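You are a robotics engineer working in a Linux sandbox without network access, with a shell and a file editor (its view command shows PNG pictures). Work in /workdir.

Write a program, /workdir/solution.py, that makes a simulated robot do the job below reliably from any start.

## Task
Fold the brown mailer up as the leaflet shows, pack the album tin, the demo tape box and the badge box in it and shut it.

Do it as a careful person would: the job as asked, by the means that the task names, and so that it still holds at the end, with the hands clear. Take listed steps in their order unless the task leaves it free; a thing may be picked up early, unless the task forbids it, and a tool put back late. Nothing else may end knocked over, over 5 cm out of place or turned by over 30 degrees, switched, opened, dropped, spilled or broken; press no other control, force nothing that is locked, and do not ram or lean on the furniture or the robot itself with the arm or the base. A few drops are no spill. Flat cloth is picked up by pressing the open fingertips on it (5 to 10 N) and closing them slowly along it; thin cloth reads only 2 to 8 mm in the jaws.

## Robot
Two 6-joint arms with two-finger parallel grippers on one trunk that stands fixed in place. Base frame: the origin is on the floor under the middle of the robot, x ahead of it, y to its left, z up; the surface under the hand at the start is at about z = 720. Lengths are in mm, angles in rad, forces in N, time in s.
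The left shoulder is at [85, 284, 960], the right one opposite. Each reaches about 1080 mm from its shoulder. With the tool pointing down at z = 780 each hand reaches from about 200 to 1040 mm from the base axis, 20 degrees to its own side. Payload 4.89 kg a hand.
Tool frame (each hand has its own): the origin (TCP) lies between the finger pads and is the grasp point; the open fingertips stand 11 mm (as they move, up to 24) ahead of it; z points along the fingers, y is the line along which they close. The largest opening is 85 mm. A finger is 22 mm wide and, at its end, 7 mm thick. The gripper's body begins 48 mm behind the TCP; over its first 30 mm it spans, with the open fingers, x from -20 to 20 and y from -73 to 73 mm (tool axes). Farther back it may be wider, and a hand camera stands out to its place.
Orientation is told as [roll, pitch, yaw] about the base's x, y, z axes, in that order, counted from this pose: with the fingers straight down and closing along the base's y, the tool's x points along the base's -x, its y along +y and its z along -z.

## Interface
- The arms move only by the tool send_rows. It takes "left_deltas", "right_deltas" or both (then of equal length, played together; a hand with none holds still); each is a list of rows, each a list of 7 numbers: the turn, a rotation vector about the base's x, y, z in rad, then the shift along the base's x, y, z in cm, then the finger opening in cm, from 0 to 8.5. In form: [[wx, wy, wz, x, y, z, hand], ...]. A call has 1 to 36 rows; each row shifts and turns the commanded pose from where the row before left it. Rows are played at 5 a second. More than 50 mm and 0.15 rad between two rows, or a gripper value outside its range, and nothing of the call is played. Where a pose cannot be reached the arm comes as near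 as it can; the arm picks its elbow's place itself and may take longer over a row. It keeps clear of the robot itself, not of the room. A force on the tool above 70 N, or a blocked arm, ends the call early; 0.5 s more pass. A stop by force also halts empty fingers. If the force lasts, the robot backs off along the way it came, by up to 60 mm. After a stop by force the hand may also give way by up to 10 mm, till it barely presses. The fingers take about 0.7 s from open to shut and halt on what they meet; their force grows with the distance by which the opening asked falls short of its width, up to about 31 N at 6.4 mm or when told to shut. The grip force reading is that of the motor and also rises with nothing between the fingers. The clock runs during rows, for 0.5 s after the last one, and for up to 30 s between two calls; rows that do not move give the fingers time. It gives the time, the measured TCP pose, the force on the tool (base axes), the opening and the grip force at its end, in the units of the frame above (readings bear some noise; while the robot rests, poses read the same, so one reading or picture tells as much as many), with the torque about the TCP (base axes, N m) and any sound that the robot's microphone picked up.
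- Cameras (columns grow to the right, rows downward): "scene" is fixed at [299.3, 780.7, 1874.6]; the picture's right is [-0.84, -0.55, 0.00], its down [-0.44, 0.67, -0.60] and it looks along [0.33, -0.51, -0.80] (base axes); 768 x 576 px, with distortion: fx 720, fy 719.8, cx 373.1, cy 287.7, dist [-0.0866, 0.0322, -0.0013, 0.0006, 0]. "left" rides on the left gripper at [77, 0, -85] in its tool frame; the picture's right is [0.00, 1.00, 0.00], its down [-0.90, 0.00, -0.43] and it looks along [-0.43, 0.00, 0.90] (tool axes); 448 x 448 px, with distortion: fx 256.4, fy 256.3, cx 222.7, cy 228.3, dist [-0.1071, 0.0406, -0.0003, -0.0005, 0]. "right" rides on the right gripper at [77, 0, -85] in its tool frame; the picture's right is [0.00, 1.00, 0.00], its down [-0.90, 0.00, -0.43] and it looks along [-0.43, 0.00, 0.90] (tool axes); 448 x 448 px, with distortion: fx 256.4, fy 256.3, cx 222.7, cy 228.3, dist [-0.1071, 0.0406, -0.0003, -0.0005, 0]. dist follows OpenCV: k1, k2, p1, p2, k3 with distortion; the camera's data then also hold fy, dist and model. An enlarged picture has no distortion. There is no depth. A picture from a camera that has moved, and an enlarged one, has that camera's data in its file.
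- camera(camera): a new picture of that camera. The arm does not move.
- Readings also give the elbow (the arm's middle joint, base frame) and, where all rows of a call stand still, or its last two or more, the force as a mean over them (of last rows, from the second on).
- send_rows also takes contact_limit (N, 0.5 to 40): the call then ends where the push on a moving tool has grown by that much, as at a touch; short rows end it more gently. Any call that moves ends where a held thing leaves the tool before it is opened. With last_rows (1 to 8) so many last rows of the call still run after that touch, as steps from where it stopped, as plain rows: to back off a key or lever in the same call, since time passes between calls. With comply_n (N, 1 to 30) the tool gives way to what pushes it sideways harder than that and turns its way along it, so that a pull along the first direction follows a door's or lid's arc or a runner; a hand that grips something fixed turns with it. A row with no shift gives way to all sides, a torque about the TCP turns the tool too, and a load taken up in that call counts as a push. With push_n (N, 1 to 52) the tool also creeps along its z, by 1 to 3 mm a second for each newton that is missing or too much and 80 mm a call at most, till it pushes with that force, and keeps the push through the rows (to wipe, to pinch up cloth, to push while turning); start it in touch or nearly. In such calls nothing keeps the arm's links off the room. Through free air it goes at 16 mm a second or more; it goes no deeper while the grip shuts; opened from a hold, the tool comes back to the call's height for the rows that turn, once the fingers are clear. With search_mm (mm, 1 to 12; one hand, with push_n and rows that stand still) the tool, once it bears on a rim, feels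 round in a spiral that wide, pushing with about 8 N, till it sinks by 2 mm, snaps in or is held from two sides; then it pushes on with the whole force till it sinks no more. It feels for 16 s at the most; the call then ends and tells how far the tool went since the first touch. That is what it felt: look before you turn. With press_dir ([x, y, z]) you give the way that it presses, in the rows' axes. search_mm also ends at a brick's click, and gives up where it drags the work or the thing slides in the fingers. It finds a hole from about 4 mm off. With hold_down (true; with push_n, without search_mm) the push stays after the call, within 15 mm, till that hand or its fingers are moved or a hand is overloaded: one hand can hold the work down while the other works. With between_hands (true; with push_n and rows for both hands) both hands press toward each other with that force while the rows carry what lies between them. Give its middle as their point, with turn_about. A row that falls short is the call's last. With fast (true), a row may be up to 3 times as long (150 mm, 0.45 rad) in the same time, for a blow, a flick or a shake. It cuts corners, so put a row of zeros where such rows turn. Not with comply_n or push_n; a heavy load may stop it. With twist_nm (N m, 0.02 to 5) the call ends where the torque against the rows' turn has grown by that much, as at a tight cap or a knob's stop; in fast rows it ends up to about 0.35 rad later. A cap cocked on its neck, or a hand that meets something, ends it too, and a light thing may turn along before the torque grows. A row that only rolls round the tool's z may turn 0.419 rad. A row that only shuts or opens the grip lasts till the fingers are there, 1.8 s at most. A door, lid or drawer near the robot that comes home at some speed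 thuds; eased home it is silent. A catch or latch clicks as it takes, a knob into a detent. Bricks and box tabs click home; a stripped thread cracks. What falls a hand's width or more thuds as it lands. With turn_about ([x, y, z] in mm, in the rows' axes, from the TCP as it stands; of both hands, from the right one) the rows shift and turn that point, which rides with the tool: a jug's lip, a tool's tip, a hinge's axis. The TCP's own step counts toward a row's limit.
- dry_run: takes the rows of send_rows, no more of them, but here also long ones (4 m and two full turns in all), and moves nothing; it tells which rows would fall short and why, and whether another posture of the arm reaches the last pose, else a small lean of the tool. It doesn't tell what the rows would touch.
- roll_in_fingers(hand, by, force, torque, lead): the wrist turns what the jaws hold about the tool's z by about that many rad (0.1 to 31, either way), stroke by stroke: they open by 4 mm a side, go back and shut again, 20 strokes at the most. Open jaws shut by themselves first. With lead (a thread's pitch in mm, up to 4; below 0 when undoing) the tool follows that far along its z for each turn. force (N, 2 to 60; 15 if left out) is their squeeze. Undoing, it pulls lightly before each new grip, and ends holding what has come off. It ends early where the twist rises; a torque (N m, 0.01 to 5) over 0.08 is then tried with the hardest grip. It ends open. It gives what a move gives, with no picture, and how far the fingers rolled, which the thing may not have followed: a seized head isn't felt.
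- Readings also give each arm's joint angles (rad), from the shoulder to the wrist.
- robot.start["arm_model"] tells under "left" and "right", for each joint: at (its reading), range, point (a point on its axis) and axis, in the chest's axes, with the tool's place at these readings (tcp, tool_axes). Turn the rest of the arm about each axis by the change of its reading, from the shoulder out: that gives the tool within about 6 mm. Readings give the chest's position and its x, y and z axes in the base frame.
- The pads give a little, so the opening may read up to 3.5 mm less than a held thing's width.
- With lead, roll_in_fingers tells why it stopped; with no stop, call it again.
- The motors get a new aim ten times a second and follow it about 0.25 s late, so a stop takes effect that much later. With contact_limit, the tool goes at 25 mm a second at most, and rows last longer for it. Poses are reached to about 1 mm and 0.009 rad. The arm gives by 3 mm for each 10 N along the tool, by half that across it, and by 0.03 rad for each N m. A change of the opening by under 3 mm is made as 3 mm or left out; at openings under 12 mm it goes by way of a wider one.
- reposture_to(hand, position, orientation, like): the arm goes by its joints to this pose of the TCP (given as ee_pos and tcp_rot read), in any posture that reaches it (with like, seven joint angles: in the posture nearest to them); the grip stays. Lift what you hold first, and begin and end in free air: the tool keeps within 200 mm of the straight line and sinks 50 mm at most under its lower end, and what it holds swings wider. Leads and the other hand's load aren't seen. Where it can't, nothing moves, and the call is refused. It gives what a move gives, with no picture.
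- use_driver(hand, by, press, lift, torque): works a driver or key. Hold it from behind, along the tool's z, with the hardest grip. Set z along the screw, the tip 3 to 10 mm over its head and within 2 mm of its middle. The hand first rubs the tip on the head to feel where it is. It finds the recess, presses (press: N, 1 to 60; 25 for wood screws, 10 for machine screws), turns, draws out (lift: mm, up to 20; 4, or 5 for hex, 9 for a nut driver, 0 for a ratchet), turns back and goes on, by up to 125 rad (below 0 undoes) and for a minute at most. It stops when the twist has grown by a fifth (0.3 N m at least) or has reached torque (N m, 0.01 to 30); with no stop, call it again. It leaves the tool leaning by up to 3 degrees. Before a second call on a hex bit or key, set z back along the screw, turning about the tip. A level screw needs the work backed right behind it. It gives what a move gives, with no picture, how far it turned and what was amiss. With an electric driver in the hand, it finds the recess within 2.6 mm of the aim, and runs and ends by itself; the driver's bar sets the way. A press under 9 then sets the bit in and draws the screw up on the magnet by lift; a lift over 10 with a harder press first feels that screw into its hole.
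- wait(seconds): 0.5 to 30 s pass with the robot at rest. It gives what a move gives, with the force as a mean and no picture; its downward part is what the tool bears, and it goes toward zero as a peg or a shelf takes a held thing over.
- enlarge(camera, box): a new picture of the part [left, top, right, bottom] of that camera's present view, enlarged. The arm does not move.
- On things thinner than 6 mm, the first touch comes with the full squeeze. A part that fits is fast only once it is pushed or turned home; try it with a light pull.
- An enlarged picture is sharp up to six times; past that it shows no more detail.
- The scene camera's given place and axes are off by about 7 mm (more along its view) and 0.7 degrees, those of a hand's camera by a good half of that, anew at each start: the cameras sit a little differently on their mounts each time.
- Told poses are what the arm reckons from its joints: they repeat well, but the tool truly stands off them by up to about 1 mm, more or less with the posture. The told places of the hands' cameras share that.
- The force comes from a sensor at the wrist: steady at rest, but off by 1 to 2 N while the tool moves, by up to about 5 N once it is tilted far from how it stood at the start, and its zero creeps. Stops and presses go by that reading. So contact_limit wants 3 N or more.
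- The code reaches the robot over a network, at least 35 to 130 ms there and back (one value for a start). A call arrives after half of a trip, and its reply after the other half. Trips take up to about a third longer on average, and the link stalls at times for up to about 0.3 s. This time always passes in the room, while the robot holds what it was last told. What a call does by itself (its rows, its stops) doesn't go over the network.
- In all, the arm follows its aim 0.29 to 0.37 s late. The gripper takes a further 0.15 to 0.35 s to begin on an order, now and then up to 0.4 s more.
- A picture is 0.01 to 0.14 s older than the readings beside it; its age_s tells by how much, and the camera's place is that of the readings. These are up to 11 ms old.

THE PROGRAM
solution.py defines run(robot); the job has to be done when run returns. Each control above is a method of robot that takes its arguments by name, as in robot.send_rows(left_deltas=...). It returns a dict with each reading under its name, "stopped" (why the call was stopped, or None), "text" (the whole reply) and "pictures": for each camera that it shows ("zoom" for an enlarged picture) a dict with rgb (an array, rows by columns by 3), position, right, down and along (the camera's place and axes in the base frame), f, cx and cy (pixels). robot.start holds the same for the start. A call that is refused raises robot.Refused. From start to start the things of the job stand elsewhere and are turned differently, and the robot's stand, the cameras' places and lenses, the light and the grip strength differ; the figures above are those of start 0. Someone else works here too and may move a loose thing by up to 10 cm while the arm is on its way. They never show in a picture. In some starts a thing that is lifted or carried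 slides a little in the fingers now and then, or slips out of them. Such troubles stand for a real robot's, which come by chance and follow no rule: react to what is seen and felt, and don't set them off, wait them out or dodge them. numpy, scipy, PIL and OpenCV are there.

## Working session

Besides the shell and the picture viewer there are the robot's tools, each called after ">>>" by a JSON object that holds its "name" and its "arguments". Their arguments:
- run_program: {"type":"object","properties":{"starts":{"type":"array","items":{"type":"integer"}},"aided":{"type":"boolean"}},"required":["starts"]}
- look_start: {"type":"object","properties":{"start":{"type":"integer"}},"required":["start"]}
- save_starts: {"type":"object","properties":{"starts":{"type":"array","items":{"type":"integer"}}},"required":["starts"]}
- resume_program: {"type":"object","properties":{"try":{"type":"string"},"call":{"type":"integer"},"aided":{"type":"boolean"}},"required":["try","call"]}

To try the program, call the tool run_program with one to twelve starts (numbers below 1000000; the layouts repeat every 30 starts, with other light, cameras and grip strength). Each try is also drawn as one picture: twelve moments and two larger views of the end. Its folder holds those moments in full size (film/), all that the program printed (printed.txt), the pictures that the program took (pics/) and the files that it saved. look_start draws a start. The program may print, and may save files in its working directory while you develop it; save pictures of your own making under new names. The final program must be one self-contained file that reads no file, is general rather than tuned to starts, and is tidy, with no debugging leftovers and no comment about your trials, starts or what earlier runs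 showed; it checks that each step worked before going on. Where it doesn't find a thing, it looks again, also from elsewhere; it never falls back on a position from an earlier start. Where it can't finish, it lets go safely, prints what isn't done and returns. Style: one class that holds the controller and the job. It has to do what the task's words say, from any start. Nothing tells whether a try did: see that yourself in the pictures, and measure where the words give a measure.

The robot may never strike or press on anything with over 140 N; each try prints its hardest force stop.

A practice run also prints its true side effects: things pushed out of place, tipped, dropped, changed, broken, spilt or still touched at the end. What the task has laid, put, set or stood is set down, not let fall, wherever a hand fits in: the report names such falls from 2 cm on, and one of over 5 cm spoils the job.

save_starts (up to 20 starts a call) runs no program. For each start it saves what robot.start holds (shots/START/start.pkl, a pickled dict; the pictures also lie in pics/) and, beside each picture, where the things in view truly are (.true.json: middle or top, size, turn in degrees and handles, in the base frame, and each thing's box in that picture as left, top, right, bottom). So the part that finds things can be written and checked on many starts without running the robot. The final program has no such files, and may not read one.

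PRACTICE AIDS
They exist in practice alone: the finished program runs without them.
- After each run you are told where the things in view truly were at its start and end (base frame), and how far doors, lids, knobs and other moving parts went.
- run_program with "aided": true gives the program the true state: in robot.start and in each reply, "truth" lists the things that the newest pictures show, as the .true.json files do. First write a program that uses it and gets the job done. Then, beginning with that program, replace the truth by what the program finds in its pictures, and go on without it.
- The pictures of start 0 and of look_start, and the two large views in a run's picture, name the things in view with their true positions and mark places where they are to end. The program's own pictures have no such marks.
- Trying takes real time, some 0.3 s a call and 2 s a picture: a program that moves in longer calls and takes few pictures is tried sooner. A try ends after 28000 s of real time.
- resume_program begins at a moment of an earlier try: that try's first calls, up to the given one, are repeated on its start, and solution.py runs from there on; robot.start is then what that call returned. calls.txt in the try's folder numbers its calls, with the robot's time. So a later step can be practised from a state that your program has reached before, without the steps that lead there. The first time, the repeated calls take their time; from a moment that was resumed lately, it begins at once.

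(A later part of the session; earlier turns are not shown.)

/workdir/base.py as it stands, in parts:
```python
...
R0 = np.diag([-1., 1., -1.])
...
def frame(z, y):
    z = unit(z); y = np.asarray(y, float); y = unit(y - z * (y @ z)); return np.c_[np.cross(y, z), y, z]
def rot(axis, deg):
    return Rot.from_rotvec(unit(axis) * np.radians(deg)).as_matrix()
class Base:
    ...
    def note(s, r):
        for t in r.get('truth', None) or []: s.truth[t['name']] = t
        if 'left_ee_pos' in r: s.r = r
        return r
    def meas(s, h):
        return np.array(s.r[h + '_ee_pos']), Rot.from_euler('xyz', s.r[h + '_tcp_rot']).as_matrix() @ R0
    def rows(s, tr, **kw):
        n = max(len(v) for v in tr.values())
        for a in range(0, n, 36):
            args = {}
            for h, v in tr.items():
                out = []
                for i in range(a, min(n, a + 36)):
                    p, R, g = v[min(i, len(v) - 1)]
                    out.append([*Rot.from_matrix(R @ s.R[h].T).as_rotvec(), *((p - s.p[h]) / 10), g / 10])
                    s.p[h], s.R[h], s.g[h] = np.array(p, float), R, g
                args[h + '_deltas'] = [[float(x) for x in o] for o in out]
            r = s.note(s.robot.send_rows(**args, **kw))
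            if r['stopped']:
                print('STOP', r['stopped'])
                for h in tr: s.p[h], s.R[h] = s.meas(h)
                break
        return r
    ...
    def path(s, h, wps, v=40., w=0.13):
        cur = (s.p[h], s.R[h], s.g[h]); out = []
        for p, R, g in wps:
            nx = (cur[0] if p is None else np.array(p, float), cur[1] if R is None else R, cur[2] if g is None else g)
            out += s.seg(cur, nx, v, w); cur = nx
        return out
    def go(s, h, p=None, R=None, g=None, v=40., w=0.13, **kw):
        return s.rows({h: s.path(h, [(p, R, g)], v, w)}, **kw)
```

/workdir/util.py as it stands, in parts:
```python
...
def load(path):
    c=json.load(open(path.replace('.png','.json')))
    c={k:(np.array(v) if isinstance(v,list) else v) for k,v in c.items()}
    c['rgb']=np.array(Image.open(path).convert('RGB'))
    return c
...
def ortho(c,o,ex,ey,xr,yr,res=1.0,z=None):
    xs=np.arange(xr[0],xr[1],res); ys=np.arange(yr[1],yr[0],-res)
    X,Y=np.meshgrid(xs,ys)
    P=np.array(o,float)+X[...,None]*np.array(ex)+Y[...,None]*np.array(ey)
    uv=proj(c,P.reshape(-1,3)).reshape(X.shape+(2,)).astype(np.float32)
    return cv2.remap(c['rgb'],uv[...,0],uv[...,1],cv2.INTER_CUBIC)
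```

View /workdir/runs/003_start0/pics/002_zoom.png

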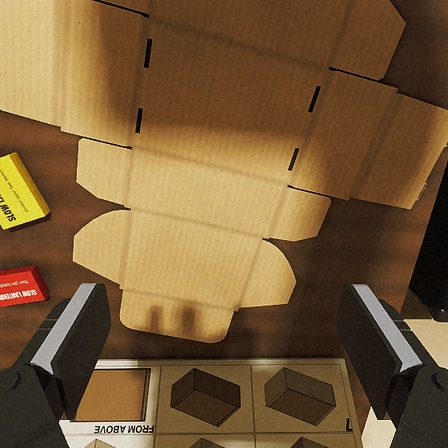

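View /workdir/runs/003_start0/pics/006_zoom.png

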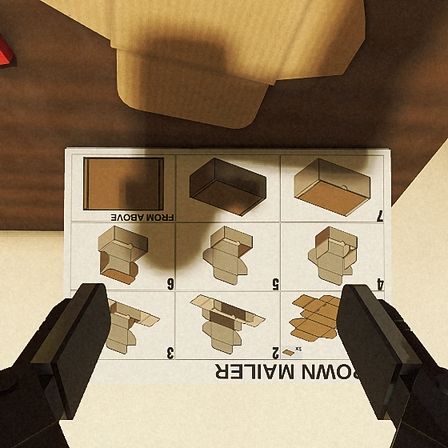

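```bash
cd /workdir; cat > exp.py <<'EOF'
def proj(c,P):
    q=(np.array(P,float).reshape(-1,3)-np.array(c['position']))@np.array([c['right'],c['down'],c['along']]).T
    x,y=q[:,0]/q[:,2],q[:,1]/q[:,2]
    k1,k2,p1,p2,k3=c.get('dist',[0]*5)
    r2=x*x+y*y; g=1+k1*r2+k2*r2*r2+k3*r2**3
    return np.c_[c['f']*x*g+c['cx'],c['f']*y*g+c['cy']]
def run(robot):
    b = Base(robot)
    r=b.go('left', [760, 230, 1000], R0)
    r=b.go('left', [880, 200, 1050], frame([0.65,0,-0.76],[0,1,0]))
    r=robot.camera(camera='left')
    print({k:v for k,v in r['pictures']['left'].items() if k!='rgb'})
    for v in (140,195,250):
        for u in (145,225,305):
            robot.enlarge(camera='left', box=[u-45,v-45,u+45,v+45])
    # straight-down views of the blank
    r=b.go('left', [790, 220, 1100], frame([-0.43,0,-0.903],[0,1,0]))
    r=b.note(robot.camera(camera='left'))
    c=r['pictures']['left']
    a=np.radians(-103); ex=np.array([np.cos(a),np.sin(a),0]); ey=np.array([-np.sin(a),np.cos(a),0])
    for x,y in [(0,0),(-160,0),(160,0),(-70,-80),(70,-80),(-70,120),(70,120),(-70,240),(70,240)]:
        u,v=proj(c,np.array([718,236,723])+x*ex+y*ey)[0]
        print(u,v)
        robot.enlarge(camera='left', box=[int(u-50),int(v-50),int(u+50),int(v+50)])
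    import pickle; pickle.dump(b.truth,open('truth.pkl','wb'))
    print('.'*3000)
EOF
cat base.py exp.py > solution.py
```

```text
(no output)
```

>>> {"name": "run_program", "arguments": {"starts": [0]}}

```text
start 0: the program ran to its end; ended at 8 s after 23 calls; force stops 0; side effects: none; picture: runs/004_start0/film.png
truly, at the start (base frame, mm): brown mailer middle [718.0, 236.0, 721.0], turned -103.0 degrees; album tin middle [639.0, -85.0, 728.0], turned 43.0 degrees; brown mailer inside top [721.0, 235.0, 723.0], turned -103.0 degrees; demo tape box middle [808.0, -11.0, 728.0], turned -162.0 degrees; badge box middle [939.0, -36.0, 728.0], turned -79.0 degrees; brown mailer left front ear middle [651.0, 373.0, 721.0], turned to -0.0 degrees (shut 90.0, open 0.0); red-dot key middle [678.0, -305.0, 730.0], turned -87.0 degrees; brown mailer front wall middle [623.0, 259.0, 721.0], turned to 0.0 degrees (shut 90.0, open 0.0); brown mailer right inner wall middle [669.0, 33.0, 721.0], turned to 0.0 degrees (shut 90.0, open 0.0); black-dot key middle [673.0, -370.0, 730.0], turned -92.0 degrees; brown mailer right wall top middle [678.0, 71.0, 721.0], turned to 0.0 degrees (shut 90.0, open 0.0); brown mailer left outer wall middle [748.0, 362.0, 721.0], turned to 0.0 degrees (shut 90.0, open 0.0); purple-dot key middle [848.0, -305.0, 730.0], turned -88.0 degrees; brown mailer right front ear middle [596.0, 144.0, 721.0], turned to -0.0 degrees (shut 90.0, open 0.0); brown mailer left wall top middle [757.0, 401.0, 721.0], turned to 0.0 degrees (shut 90.0, open 0.0); brown mailer left inner wall middle [766.0, 439.0, 721.0], turned to 0.0 degrees (shut 90.0, open 0.0)
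truly, at the end (base frame, mm): brown mailer middle [718.0, 236.0, 721.0], turned -103.0 degrees; album tin middle [639.0, -85.0, 728.0], turned 43.0 degrees; brown mailer inside top [721.0, 235.0, 723.0], turned -103.0 degrees; demo tape box middle [808.0, -11.0, 728.0], turned -162.0 degrees; badge box middle [939.0, -36.0, 728.0], turned -79.0 degrees; red-dot key middle [678.0, -305.0, 730.0], turned -87.0 degrees; brown mailer right inner wall middle [669.0, 33.0, 721.0], turned to 0.0 degrees (shut 90.0, open 0.0); black-dot key middle [673.0, -370.0, 730.0], turned -92.0 degrees; brown mailer right wall top middle [678.0, 71.0, 721.0], turned to 0.0 degrees (shut 90.0, open 0.0); purple-dot key middle [848.0, -305.0, 730.0], turned -88.0 degrees; brown mailer back wall middle [813.0, 213.0, 721.0], turned to -0.0 degrees (shut 90.0, open 0.0); trackball ball middle [931.0, -166.0, 744.0], turned -39.0 degrees; brown mailer right outer wall middle [687.0, 110.0, 721.0], turned to 0.0 degrees (shut 90.0, open 0.0); odds dish middle [931.0, -166.0, 729.0], turned -28.0 degrees; brown mailer lid middle [907.0, 191.0, 721.0], turned to -0.0 degrees (shut 90.0, open 0.0); brown mailer right back ear middle [784.0, 99.0, 721.0], turned to 0.0 degrees (shut 90.0, open 0.0)
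truly, parts that move: brown mailer left front ear turns from 90 (shut) to 0 (open) degrees: -0 at the start, -0 to -0 on the way, -0 at the end; brown mailer front wall turns from 90 (shut) to 0 (open) degrees: 0 at the start, 0 to 0 on the way, 0 at the end; brown mailer right inner wall turns from 90 (shut) to 0 (open) degrees: 0 at the start, 0 to 0 on the way, 0 at the end; brown mailer right wall top turns from 90 (shut) to 0 (open) degrees: 0 at the start, 0 to 0 on the way, 0 at the end; brown mailer left outer wall turns from 90 (shut) to 0 (open) degrees: 0 at the start, 0 to 0 on the way, 0 at the end; brown mailer right front ear turns from 90 (shut) to 0 (open) degrees: -0 at the start, -0 to -0 on the way, -0 at the end; brown mailer left wall top turns from 90 (shut) to 0 (open) degrees: 0 at the start, 0 to 0 on the way, 0 at the end; brown mailer left inner wall turns from 90 (shut) to 0 (open) degrees: 0 at the start, 0 to 0 on the way, 0 at the end
.........................................................................................................................................................................................................................................................................................................................................................................................................................................................................................................................................................................................................................................................................................................................................................................................................................................................................................................................................................................................................................................................................................................................................................................................................................................................................................................................................................................................................................................................................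..........................................................................................................................................................................................................................................................................................................................................................................................................................................................................................................................................................................................................................................................................................................................................................................................................................................................................................................................................................................................................................................................................................................................
```

```bash
cd /workdir; ls runs/004_start0/pics | grep png | tr '\n' ' '; head -c 900 runs/004_start0/printed.txt; python3 - <<'EOF'
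from util import *
import glob
f=sorted(glob.glob('runs/004_start0/pics/*zoom.png'))
W=Image.new('RGB',(3*448,3*448))
for i in range(9):
    W.paste(Image.open(f[i]),((i%3)*448,(i//3)*448))
W.rotate(180).save('tmp/leaf.png')
a=np.radians(-103.3); ex=np.array([np.cos(a),np.sin(a),0]); ey=np.array([-np.sin(a),np.cos(a),0])
acc=0;wt=0
for p in f[9:]:
    c=load(p)
    im=ortho(c,[718,236,723],ex,ey,(-260,260),(-150,370),0.35).astype(float)
    c['rgb']=np.full_like(c['rgb'],0); c['rgb'][4:-4,4:-4]=255
    m=(ortho(c,[718,236,723],ex,ey,(-260,260),(-150,370),0.35)>250)*1.
    acc=acc+im*m; wt=wt+m
Image.fromarray((acc/np.maximum(wt,1)).astype(np.uint8)).save('tmp/blank.png')
EOF
```

```text
000_left.png 000_right.png 000_scene.png 003_left.png 004_zoom.png 005_zoom.png 006_zoom.png 007_zoom.png 008_zoom.png 009_zoom.png 010_zoom.png 011_zoom.png 012_zoom.png 015_left.png 016_zoom.png 017_zoom.png 018_zoom.png 019_zoom.png 020_zoom.png 021_zoom.png 022_zoom.png 023_zoom.png 024_zoom.png {'position': array([ 766. ,  199.5, 1064.4]), 'right': array([ 9.e-04,  1.e+00, -3.e-03]), 'down': array([0.4098, 0.0023, 0.9122]), 'along': array([ 0.9122, -0.0021, -0.4098]), 'f': 256.4, 'cx': 222.7, 'cy': 228.3, 'fy': 256.3, 'dist': array([-0.1071,  0.0406, -0.0003, -0.0005,  0.    ]), 'model': 'radial', 'age_s': 0.046}
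233.50734133639853 155.84216056368885
318.90698096769074 176.97194574445885
145.23500498593606 135.85002613929714
282.9495166417039 119.93805395865859
204.59670763857983 100.7145585940265
255.11103367524376 229.0028007146116
181.53826500421144 212.4408897839676
239.79280651359073 286.9599972454171
169.97706808466307 271.98102647199414
..............................................................................................................................................................................................................................................
```

View /workdir/tmp/leaf.png

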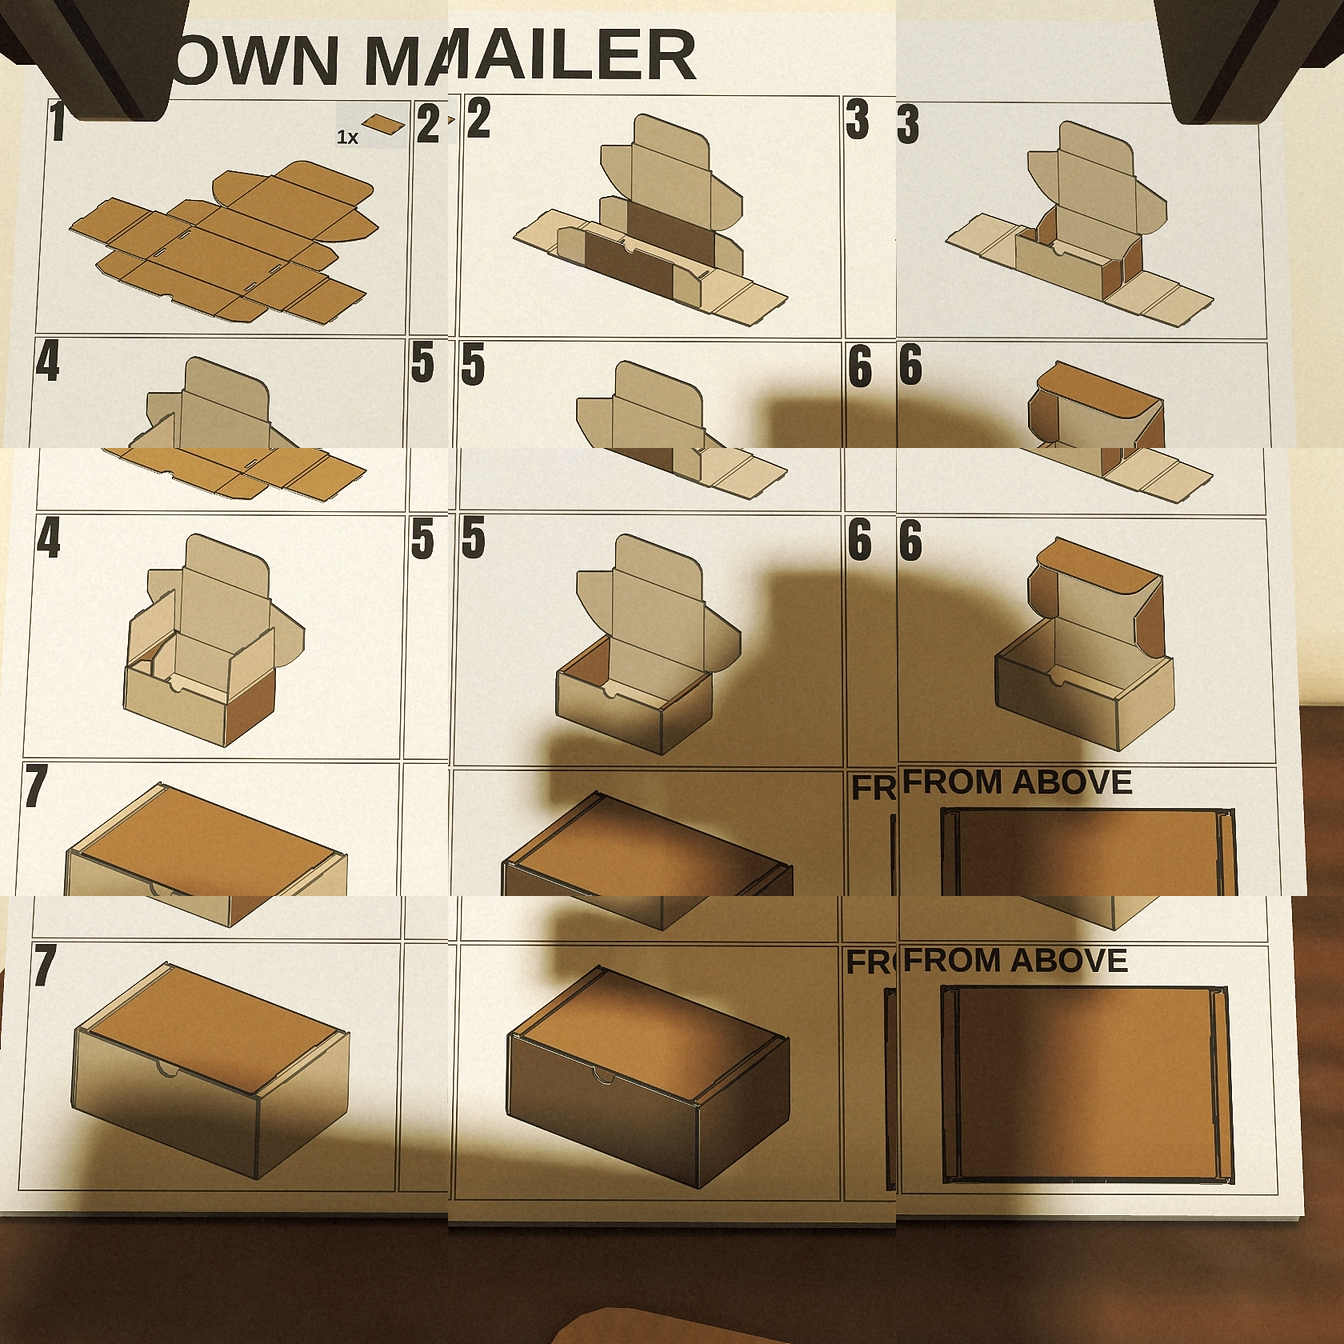

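View /workdir/tmp/blank.png

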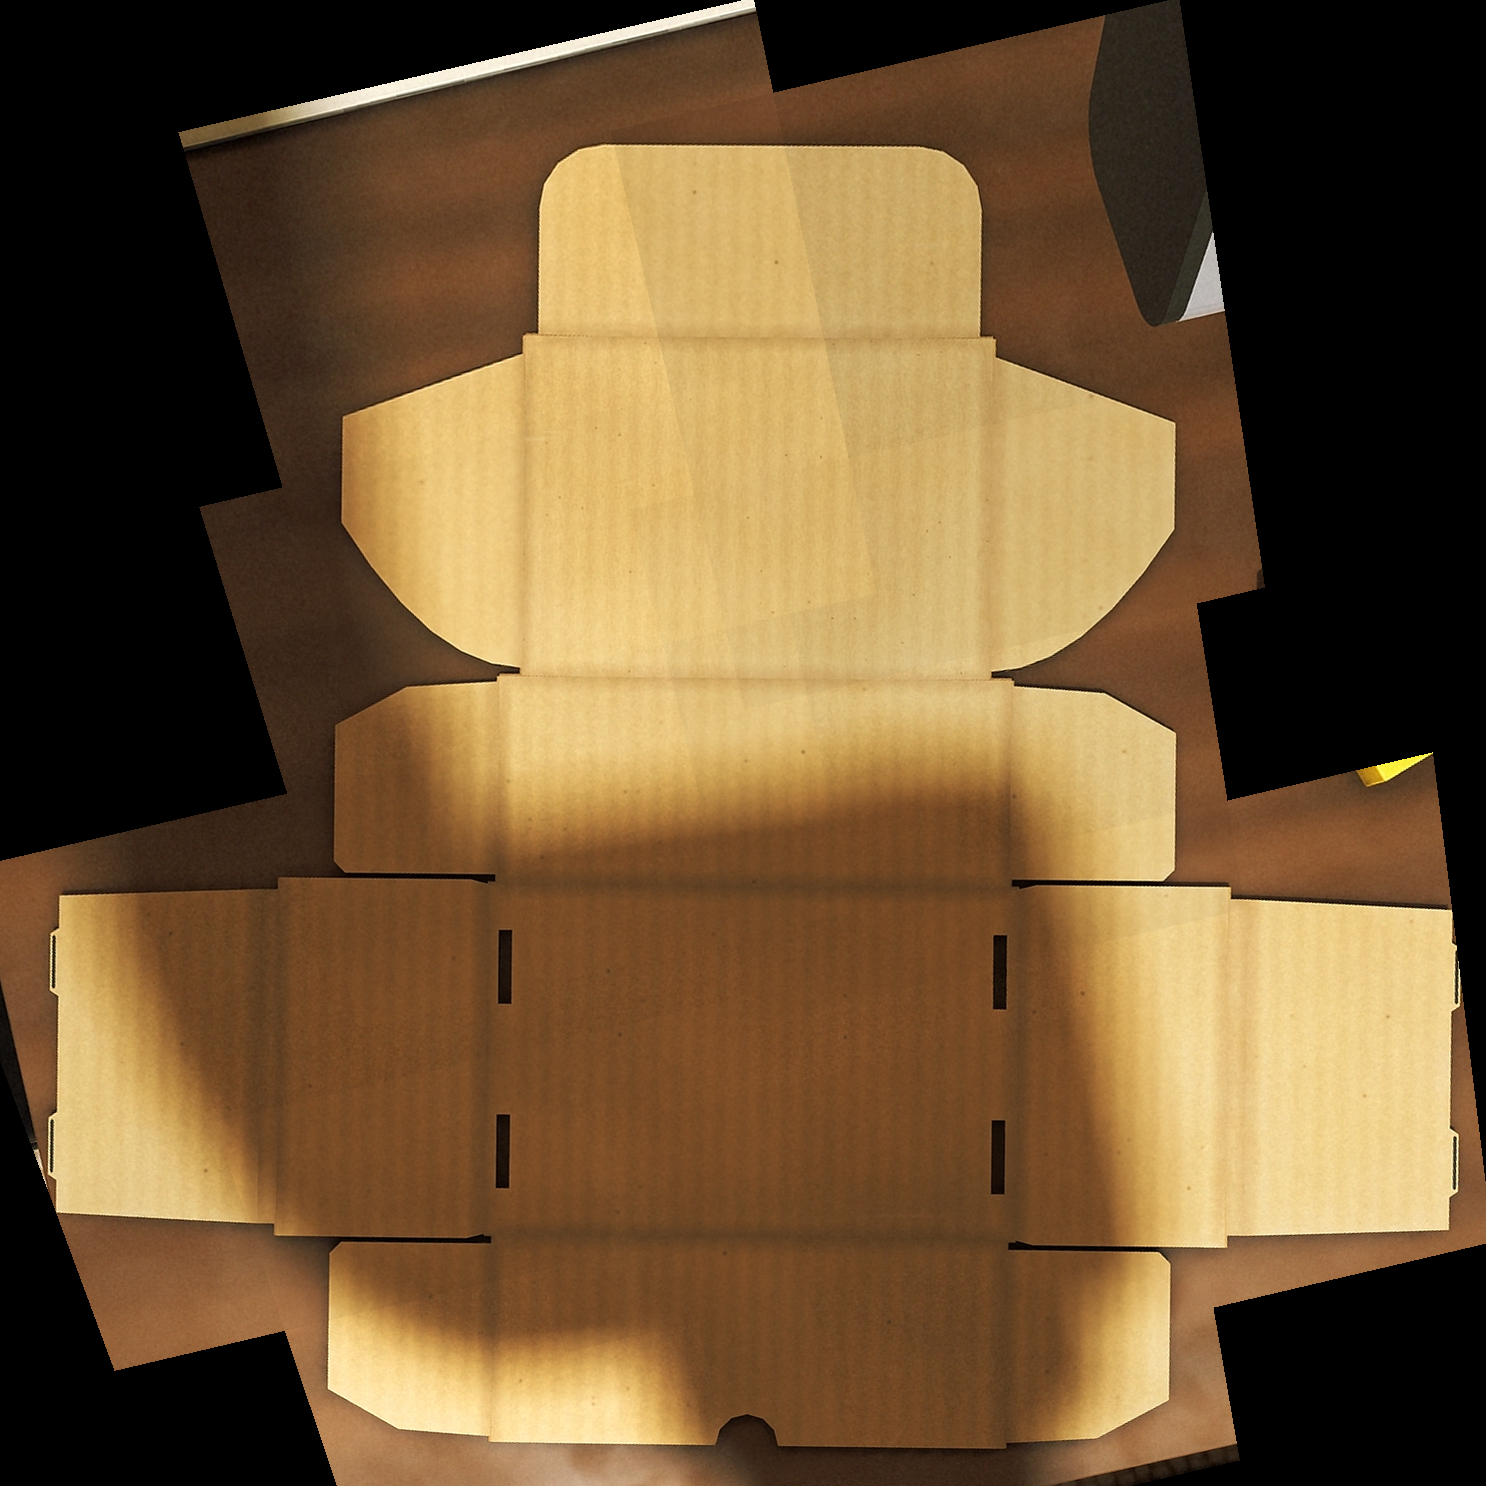

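```bash
cd /workdir
cat >> base.py <<'EOF'
SHORT = {'front wall':'F','back wall':'B','left front ear':'lfe','right front ear':'rfe','left back ear':'lbe','right back ear':'rbe','left outer wall':'Lo','right outer wall':'Ro','left wall top':'Lt','right wall top':'Rt','left inner wall':'Li','right inner wall':'Ri','lid':'lid','left lid wing':'lw','right lid wing':'rw','tuck flap':'tk'}
class Dev(Base):
    def __init__(s, robot):
        super().__init__(robot); s.f = open('log.txt', 'w'); s.setm()
    def setm(s):
        t = s.truth['brown mailer']; s.o = np.array([t['centre'][0], t['centre'][1], 720.]); s.M = rot([0,0,1], t['yaw'])
    def W(s, p): return s.o + s.M @ np.array(p, float)
    def T(s, z, y): return s.M @ frame(z, y)
    def log(s, tag=''):
        r = s.r; o = f"{tag} t{r['t']:.0f}"
        for h in ('left', 'right'):
            p, R = s.meas(h)
            o += f" {h[0].upper()}{np.round(s.M.T @ (p - s.o), 1).tolist()} F{np.round(s.M.T @ r[h + '_wrist_force'], 1).tolist()} w{r[h+'_width']:.1f}"
        for t in r.get('truth', []):
            if t['name'] == 'brown mailer': o += f" M{[int(x) for x in t['centre']]},{t['yaw']:.0f},{t['tilt']}"
            k = SHORT.get(t['name'][13:])
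            if k and abs(t['now']) > 0.6: o += f" {k}={t['now']:.0f}"
        for l in r['text'].split('\n'):
            if any(w in l for w in ('sound', 'short', 'stop', 'heard')): o += ' | ' + l
        print(o, file=s.f, flush=True)
    def shot(s, cam='scene', at=(0,0,40), half=130):
        if cam != 'scene': return s.note(s.robot.camera(camera=cam))
        c = s.robot.start['pictures'].get('scene') if not hasattr(s, 'sc') else s.sc
        if c is None: c = s.sc = s.robot.camera(camera='scene')['pictures']['scene']
        q = np.array([c['right'], c['down'], c['along']]) @ (s.W(at) - c['position'])
        u, v = c['f'] * q[0] / q[2] + c['cx'], c['f'] * q[1] / q[2] + c['cy']; k = half * c['f'] / q[2]
        return s.note(s.robot.enlarge(camera='scene', box=[int(max(0,u - k * 4 / 3)), int(max(0,v - k)), int(min(767,u + k * 4 / 3)), int(min(575,v + k))]))
EOF
cat > exp.py <<'EOF'
def run(robot):
    b = Dev(robot)
    Rr = b.T([-0.6,0,-0.8],[0,1,0]) 
    if (Rr[:,0]@[0,0,1])<0: Rr = Rr@np.diag([-1,-1,1.])
    Rr = b.T([-0.6,0,-0.8],[-0.8,0,0.6])
    Rl = b.T([0,0,-1],[-1,0,0])
    tipr = b.W([55,20,3])
    b.rows({'left':b.path('left',[(b.W([-50,-140,120]),Rl,0)]),'right':b.path('right',[(tipr-Rr[:,2]*24+[0,0,100],Rr,0)])}); b.log('above')
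    b.go('right', tipr-Rr[:,2]*24+[0,0,15]); b.log()
    b.go('right', tipr-Rr[:,2]*24+[0,0,-10], v=2, contact_limit=10); b.log('hold')
    b.go('left', b.W([-50,-143,40])); b.log()
    b.go('left', b.W([-50,-143,15]), v=1, contact_limit=3); b.log('table')
    b.rows({'left':[(b.p['left']+[0,0,0.5],Rl,0)]*3}); b.log('rest')
    b.shot(at=(-50,-133,0),half=70)
    b.go('left', b.p['left']+b.M@[0,14,0], v=0.7, contact_limit=3); b.log('edge')
    b.shot(at=(-50,-133,0),half=70)
    p0 = b.M.T@(b.p['left']-b.o)
    for a in (5,10,20,30):
        a=np.radians(a)
        b.go('left', b.W(p0+[0,71.4*(1-np.cos(a)),71.4*np.sin(a)]), v=3); b.log('lift')
    b.shot(at=(-50,-100,0),half=100)
    b.go('left', b.p['left']+b.M@[0,-30,0]); b.log('away')
    b.note(robot.wait(seconds=2)); b.log('wait')
EOF
cat > mk.sh <<'EOF'
cat base.py exp.py > solution.py
EOF
cat > last.sh <<'EOF'
d=$(ls -d runs/* | sort | tail -1); echo $d; cat $d/log.txt; ls $d/pics | grep png | tr '\n' ' '
EOF
sh mk.sh
```

```text
(no output)
```

>>> {"name": "run_program", "arguments": {"starts": [13], "aided": true}}

```text
start 13: the program ran to its end; ended at 28 s after 16 calls; force stops 0; side effects: band box is still touched; picture: runs/005_start13/film.png
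truly, at the start (base frame, mm): brown mailer middle [719.0, 216.0, 721.0], turned -92.0 degrees; album tin middle [687.0, -126.0, 728.0], turned 71.0 degrees; brown mailer inside top [723.0, 215.0, 723.0], turned -92.0 degrees; demo tape box middle [845.0, -101.0, 728.0], turned -6.0 degrees; badge box middle [880.0, -11.0, 728.0], turned -176.0 degrees; brown mailer front wall middle [621.0, 218.0, 721.0], turned to 0.0 degrees (shut 90.0, open 0.0); red-dot key middle [728.0, -255.0, 730.0], turned -87.0 degrees; brown mailer right front ear middle [619.0, 101.0, 721.0], turned to -0.0 degrees (shut 90.0, open 0.0); brown mailer left front ear middle [625.0, 336.0, 721.0], turned to -0.0 degrees (shut 90.0, open 0.0); brown mailer right inner wall middle [713.0, 7.0, 721.0], turned to 0.0 degrees (shut 90.0, open 0.0); black-dot key middle [723.0, -320.0, 730.0], turned -92.0 degrees; brown mailer right wall top middle [714.0, 46.0, 721.0], turned to 0.0 degrees (shut 90.0, open 0.0); brown mailer right outer wall middle [715.0, 86.0, 721.0], turned to 0.0 degrees (shut 90.0, open 0.0); sharp key middle [693.0, -400.0, 736.0], turned -87.0 degrees; brown mailer left outer wall middle [722.0, 346.0, 721.0], turned to 0.0 degrees (shut 90.0, open 0.0); brown mailer left wall top middle [723.0, 385.0, 721.0], turned to 0.0 degrees (shut 90.0, open 0.0)
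truly, at the end (base frame, mm): brown mailer middle [719.0, 216.0, 722.0], turned -92.0 degrees; album tin middle [687.0, -126.0, 728.0], turned 71.0 degrees; brown mailer inside top [723.0, 215.0, 723.0], turned -92.0 degrees; demo tape box middle [845.0, -101.0, 728.0], turned -6.0 degrees; badge box middle [880.0, -11.0, 728.0], turned -176.0 degrees; brown mailer right outer wall middle [715.0, 86.0, 722.0], turned to 0.0 degrees (shut 90.0, open 0.0); brown mailer right back ear middle [812.0, 95.0, 722.0], turned to 0.0 degrees (shut 90.0, open 0.0); brown mailer front wall middle [621.0, 218.0, 722.0], turned to -0.0 degrees (shut 90.0, open 0.0); brown mailer left front ear middle [625.0, 336.0, 722.0], turned to 0.1 degrees (shut 90.0, open 0.0); brown mailer right wall top middle [714.0, 46.0, 722.0], turned to -0.0 degrees (shut 90.0, open 0.0); brown mailer back wall middle [817.0, 213.0, 721.0], turned to 0.0 degrees (shut 90.0, open 0.0); brown mailer right front ear middle [619.0, 101.0, 722.0], turned to 0.0 degrees (shut 90.0, open 0.0); brown mailer right inner wall middle [713.0, 6.0, 722.0], turned to -0.0 degrees (shut 90.0, open 0.0); brown mailer left outer wall middle [722.0, 345.0, 722.0], turned to -0.0 degrees (shut 90.0, open 0.0); brown mailer right lid wing middle [910.0, 101.0, 721.0], turned to 0.0 degrees (shut 90.0, open 0.0); brown mailer lid middle [913.0, 210.0, 721.0], turned to -0.0 degrees (shut 90.0, open 0.0)
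truly, parts that move: brown mailer front wall turns from 90 (shut) to 0 (open) degrees: 0 at the start, 0 to 0 on the way, -0 at the end; brown mailer right front ear turns from 90 (shut) to 0 (open) degrees: -0 at the start, -0 to -0 on the way, 0 at the end; brown mailer left front ear turns from 90 (shut) to 0 (open) degrees: -0 at the start, -0 to 0.1 on the way, 0.1 at the end; brown mailer right inner wall turns from 90 (shut) to 0 (open) degrees: 0 at the start, 0 to 0 on the way, -0 at the end; brown mailer right wall top turns from 90 (shut) to 0 (open) degrees: 0 at the start, 0 to 0 on the way, -0 at the end; brown mailer right outer wall turns from 90 (shut) to 0 (open) degrees: 0 at the start, 0 to 0 on the way, 0 at the end; brown mailer left outer wall turns from 90 (shut) to 0 (open) degrees: 0 at the start, 0 to 0 on the way, -0 at the end; brown mailer left wall top turns from 90 (shut) to 0 (open) degrees: 0 at the start, 0 to 0 on the way, -0 at the end
STOP stopped in row 11 (right hand): the force on the tool changed by as much as was asked; the commanded pose now lies on the row's line, as far along as the tool got
STOP stopped in row 17 (left hand): the force on the tool changed by as much as was asked; the commanded pose now lies on the row's line, as far along as the tool got
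```

```bash
cd /workdir; sh last.sh
```

```text
runs/005_start13
above t3 L[-50.5, -140.5, 120.1] F[0.1, 0.2, -0.1] w0.0 R[69.1, 19.4, 122.7] F[0.9, -0.1, 1.0] w0.0 M[719, 216, 721],-92,0
 t4 L[-50.2, -140.4, 120.1] F[0.1, -0.3, -0.1] w0.0 R[69.0, 20.3, 37.9] F[0.7, -0.2, 1.1] w0.0 M[719, 216, 721],-92,0
hold t7 L[-50.2, -140.5, 120.1] F[0.2, 0.5, 0.0] w0.0 R[69.2, 20.1, 25.2] F[0.7, -0.4, 3.6] w0.0 M[719, 216, 721],-92,0 | stopped in row 11 (right hand): the force on the tool changed by as much as was asked; the commanded pose now lies on the row's line, as far along as the tool got
 t8 L[-50.3, -143.3, 39.9] F[0.3, 0.4, 0.2] w0.0 R[69.3, 19.9, 25.2] F[1.0, -0.3, 3.9] w0.0 M[719, 216, 721],-92,0
table t12 L[-50.3, -143.8, 26.9] F[0.5, 0.9, 1.0] w0.0 R[69.3, 19.9, 25.3] F[0.6, 0.7, 2.7] w0.0 M[719, 216, 722],-92,0 | stopped in row 17 (left hand): the force on the tool changed by as much as was asked; the commanded pose now lies on the row's line, as far along as the tool got
rest t13 L[-50.3, -143.8, 27.0] F[0.4, 0.7, 0.5] w0.0 R[69.3, 19.9, 25.4] F[0.8, 0.5, 1.6] w0.0 M[719, 216, 722],-92,0
edge t18 L[-50.9, -129.3, 27.4] F[0.0, 0.0, -0.2] w0.0 R[69.4, 19.9, 25.4] F[0.9, 0.2, 1.6] w0.0 M[719, 216, 722],-92,0
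lift t20 L[-50.0, -128.5, 33.4] F[-0.1, 0.1, -0.3] w0.0 R[69.4, 19.9, 25.4] F[1.0, 0.3, 1.7] w0.0 M[719, 216, 722],-92,0
lift t21 L[-51.2, -127.4, 39.9] F[-0.1, 0.3, -0.7] w0.0 R[69.4, 19.9, 25.4] F[1.3, 0.1, 2.0] w0.0 M[719, 216, 722],-92,0
lift t23 L[-50.6, -124.2, 51.7] F[-0.2, -0.0, -0.3] w0.0 R[69.4, 19.9, 25.4] F[0.9, 0.3, 1.7] w0.0 M[719, 216, 722],-92,0
lift t24 L[-51.3, -119.1, 63.1] F[0.2, -0.4, -0.3] w0.0 R[69.4, 19.9, 25.4] F[1.1, 0.3, 2.1] w0.0 M[719, 216, 722],-92,0
away t26 L[-51.2, -149.3, 63.0] F[-0.0, 0.2, -0.1] w0.0 R[69.5, 19.9, 25.4] F[1.3, 0.1, 1.7] w0.0 M[719, 216, 722],-92,0
wait t28 L[-51.1, -149.0, 63.1] F[-0.0, 0.1, 0.0] w0.0 R[69.5, 19.9, 25.4] F[1.2, -0.1, 1.6] w0.0 M[719, 216, 722],-92,0
000_left.png 000_right.png 000_scene.png 009_zoom.png 012_zoom.png 018_zoom.png 
```

```bash
cd /workdir; cat > mont.py <<'EOF'
import sys,glob
from PIL import Image, ImageDraw
# usage: mont.py [run|last] pattern cols width [first:last]
d=sorted(glob.glob('runs/*'))[-1] if sys.argv[1]=='last' else sorted(glob.glob('runs/*'+sys.argv[1]+'*'))[-1]
f=sorted(x for x in glob.glob(d+'/'+sys.argv[2]) if not x.endswith('json') and '/000_' not in x)
if len(sys.argv)>5:
    s=sys.argv[5]
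    f=f[slice(*[int(x) if x else None for x in s.split(':')])] if ':' in s else [f[int(x)] for x in s.split(',')]
n=int(sys.argv[3]); w=int(sys.argv[4])
ims=[Image.open(x).convert('RGB') for x in f]
h=max(int(w*i.height/i.width) for i in ims)
W=Image.new('RGB',(n*w,h*((len(f)+n-1)//n)))
for k,(i,x) in enumerate(zip(ims,f)):
    i=i.resize((w,int(w*i.height/i.width)),Image.LANCZOS); ImageDraw.Draw(i).text((3,3),x.split('/')[-1],fill=(0,255,0)); W.paste(i,((k%n)*w,(k//n)*h))
W.save('tmp/m.png')
EOF
python3 mont.py last 'pics/*zoom.png' 3 500
```

```text
(no output)
```

View /workdir/tmp/m.png

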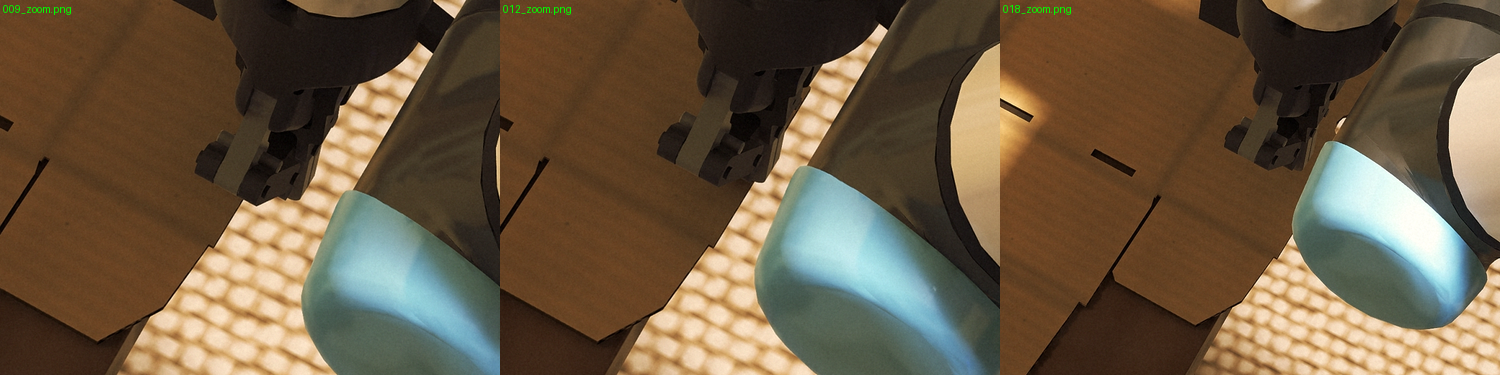

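```bash
cd /workdir; sed -i "s/print('STOP', r\['stopped'\])/s.why = r['stopped']/; s/o += ' | ' + l$/o += ' | ' + l[:70]/" base.py; cat > exp.py <<'EOF'
def run(robot):
    b = Dev(robot)
    Rr = b.T([-0.6,0,-0.8],[-0.8,0,0.6])
    Rl = b.T([0,0,-1],[-1,0,0])
    tipr = b.W([60,45,3])
    b.rows({'left':b.path('left',[(b.W([-50,-150,120]),Rl,0)]),'right':b.path('right',[(tipr-Rr[:,2]*24+[0,0,100],Rr,0)])}); b.log('above')
    b.go('right', tipr-Rr[:,2]*24+[0,0,8]); b.log()
    r=b.rows({'right':[(b.p['right'],Rr,0)]*8}, push_n=15, press_dir=[0,0,-1], hold_down=True); b.log('hold'); print(r['text'][-400:], file=b.f)
    b.go('left', b.W([-50,-150,40])); b.log()
    b.go('left', b.W([-50,-150,24.5]), v=5); b.log('low')
    b.go('left', b.W([-50,-140,24.5]), v=1); b.log('edge')
    def pt(a,press=0,d=0):
        t=np.radians(a); 
        if a<=90: return b.W([-50,-61.3-(71.4-press)*np.cos(t)-1.5*np.sin(t)-11,24.5+71.4*np.sin(t)-d*np.sin(t)])
        return b.W([-50,-61.3-(71.4-d)*np.cos(t)-1.5*np.sin(t)-11,24+1.5+(71.4-d)*np.sin(t)-1.5*np.cos(t)])
    for a in (3,10,20,30):
        b.go('left', pt(a,3,5), v=3); b.log(f'lift{a}')
    for A in (45,60,90,110,130,150):
        b.rows({'left':[(pt(a,0,10),Rl,0) for a in np.arange(max(30,A-60),A+1,5)]+[(pt(A,0,10),Rl,0)]*3}); b.log(f'at{A}')
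        for k in (10,20,30,45,60):
            if A-k<30: break
            b.rows({'left':[(pt(A-k,0,10),Rl,0)]*4}); b.log(f'   back{A-k}')
    b.go('left', b.p['left']+b.M@[0,-30,0]); b.log('away')
    b.note(robot.wait(seconds=2)); b.log('wait')
    b.note(robot.wait(seconds=20)); b.log('wait')
    b.shot()
EOF
sh mk.sh
```

```text
(no output)
```

>>> {"name": "run_program", "arguments": {"starts": [13], "aided": true}}

```text
start 13: the program ran to its end; ended at 98 s after 44 calls; force stops 0; side effects: band box is still touched; picture: runs/006_start13/film.png
truly, at the start (base frame, mm): brown mailer middle [719.0, 216.0, 721.0], turned -92.0 degrees; album tin middle [687.0, -126.0, 728.0], turned 71.0 degrees; brown mailer inside top [723.0, 215.0, 723.0], turned -92.0 degrees; demo tape box middle [845.0, -101.0, 728.0], turned -6.0 degrees; badge box middle [880.0, -11.0, 728.0], turned -176.0 degrees; brown mailer front wall middle [621.0, 218.0, 721.0], turned to 0.0 degrees (shut 90.0, open 0.0); red-dot key middle [728.0, -255.0, 730.0], turned -87.0 degrees; brown mailer right front ear middle [619.0, 101.0, 721.0], turned to -0.0 degrees (shut 90.0, open 0.0); brown mailer left front ear middle [625.0, 336.0, 721.0], turned to -0.0 degrees (shut 90.0, open 0.0); brown mailer right inner wall middle [713.0, 7.0, 721.0], turned to 0.0 degrees (shut 90.0, open 0.0); black-dot key middle [723.0, -320.0, 730.0], turned -92.0 degrees; brown mailer right wall top middle [714.0, 46.0, 721.0], turned to 0.0 degrees (shut 90.0, open 0.0); brown mailer right outer wall middle [715.0, 86.0, 721.0], turned to 0.0 degrees (shut 90.0, open 0.0); sharp key middle [693.0, -400.0, 736.0], turned -87.0 degrees; brown mailer left outer wall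 middle [722.0, 346.0, 721.0], turned to 0.0 degrees (shut 90.0, open 0.0); brown mailer left wall top middle [723.0, 385.0, 721.0], turned to 0.0 degrees (shut 90.0, open 0.0)
truly, at the end (base frame, mm): brown mailer middle [722.0, 216.0, 721.0], turned -93.0 degrees; album tin middle [687.0, -126.0, 728.0], turned 71.0 degrees; brown mailer inside top [726.0, 216.0, 723.0], turned -93.0 degrees; demo tape box middle [845.0, -101.0, 728.0], turned -6.0 degrees; badge box middle [880.0, -11.0, 728.0], turned -176.0 degrees; brown mailer right back ear middle [813.0, 94.0, 722.0], turned to 0.0 degrees (shut 90.0, open 0.0); brown mailer right outer wall middle [716.0, 86.0, 722.0], turned to 0.0 degrees (shut 90.0, open 0.0); brown mailer back wall middle [820.0, 212.0, 721.0], turned to 0.0 degrees (shut 90.0, open 0.0); brown mailer front wall middle [624.0, 221.0, 722.0], turned to 0.4 degrees (shut 90.0, open 0.0); brown mailer right wall top middle [714.0, 47.0, 722.0], turned to -0.0 degrees (shut 90.0, open 0.0); brown mailer left front ear middle [631.0, 338.0, 722.0], turned to -0.0 degrees (shut 90.0, open 0.0); brown mailer right inner wall middle [712.0, 7.0, 722.0], turned to -0.0 degrees (shut 90.0, open 0.0); brown mailer right front ear middle [620.0, 103.0, 722.0], turned to 0.0 degrees (shut 90.0, open 0.0); brown mailer right lid wing middle [911.0, 98.0, 721.0], turned to 0.0 degrees (shut 90.0, open 0.0); brown mailer left outer wall middle [728.0, 346.0, 722.0], turned to -0.0 degrees (shut 90.0, open 0.0); brown mailer lid middle [916.0, 207.0, 722.0], turned to -0.0 degrees (shut 90.0, open 0.0)
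truly, parts that move: brown mailer front wall turns from 90 (shut) to 0 (open) degrees: 0 at the start, 0 to 2.2 on the way, 0.4 at the end; brown mailer right front ear turns from 90 (shut) to 0 (open) degrees: -0 at the start, -0 to -0 on the way, 0 at the end; brown mailer left front ear turns from 90 (shut) to 0 (open) degrees: -0 at the start, -0 to -0 on the way, -0 at the end; brown mailer right inner wall turns from 90 (shut) to 0 (open) degrees: 0 at the start, 0 to 0 on the way, -0 at the end; brown mailer right wall top turns from 90 (shut) to 0 (open) degrees: 0 at the start, 0 to 0 on the way, -0 at the end; brown mailer right outer wall turns from 90 (shut) to 0 (open) degrees: 0 at the start, 0 to 0 on the way, 0 at the end; brown mailer left outer wall turns from 90 (shut) to 0 (open) degrees: 0 at the start, 0 to 0 on the way, -0 at the end; brown mailer left wall top turns from 90 (shut) to 0 (open) degrees: 0 at the start, 0 to 0 on the way, -0 at the end
```

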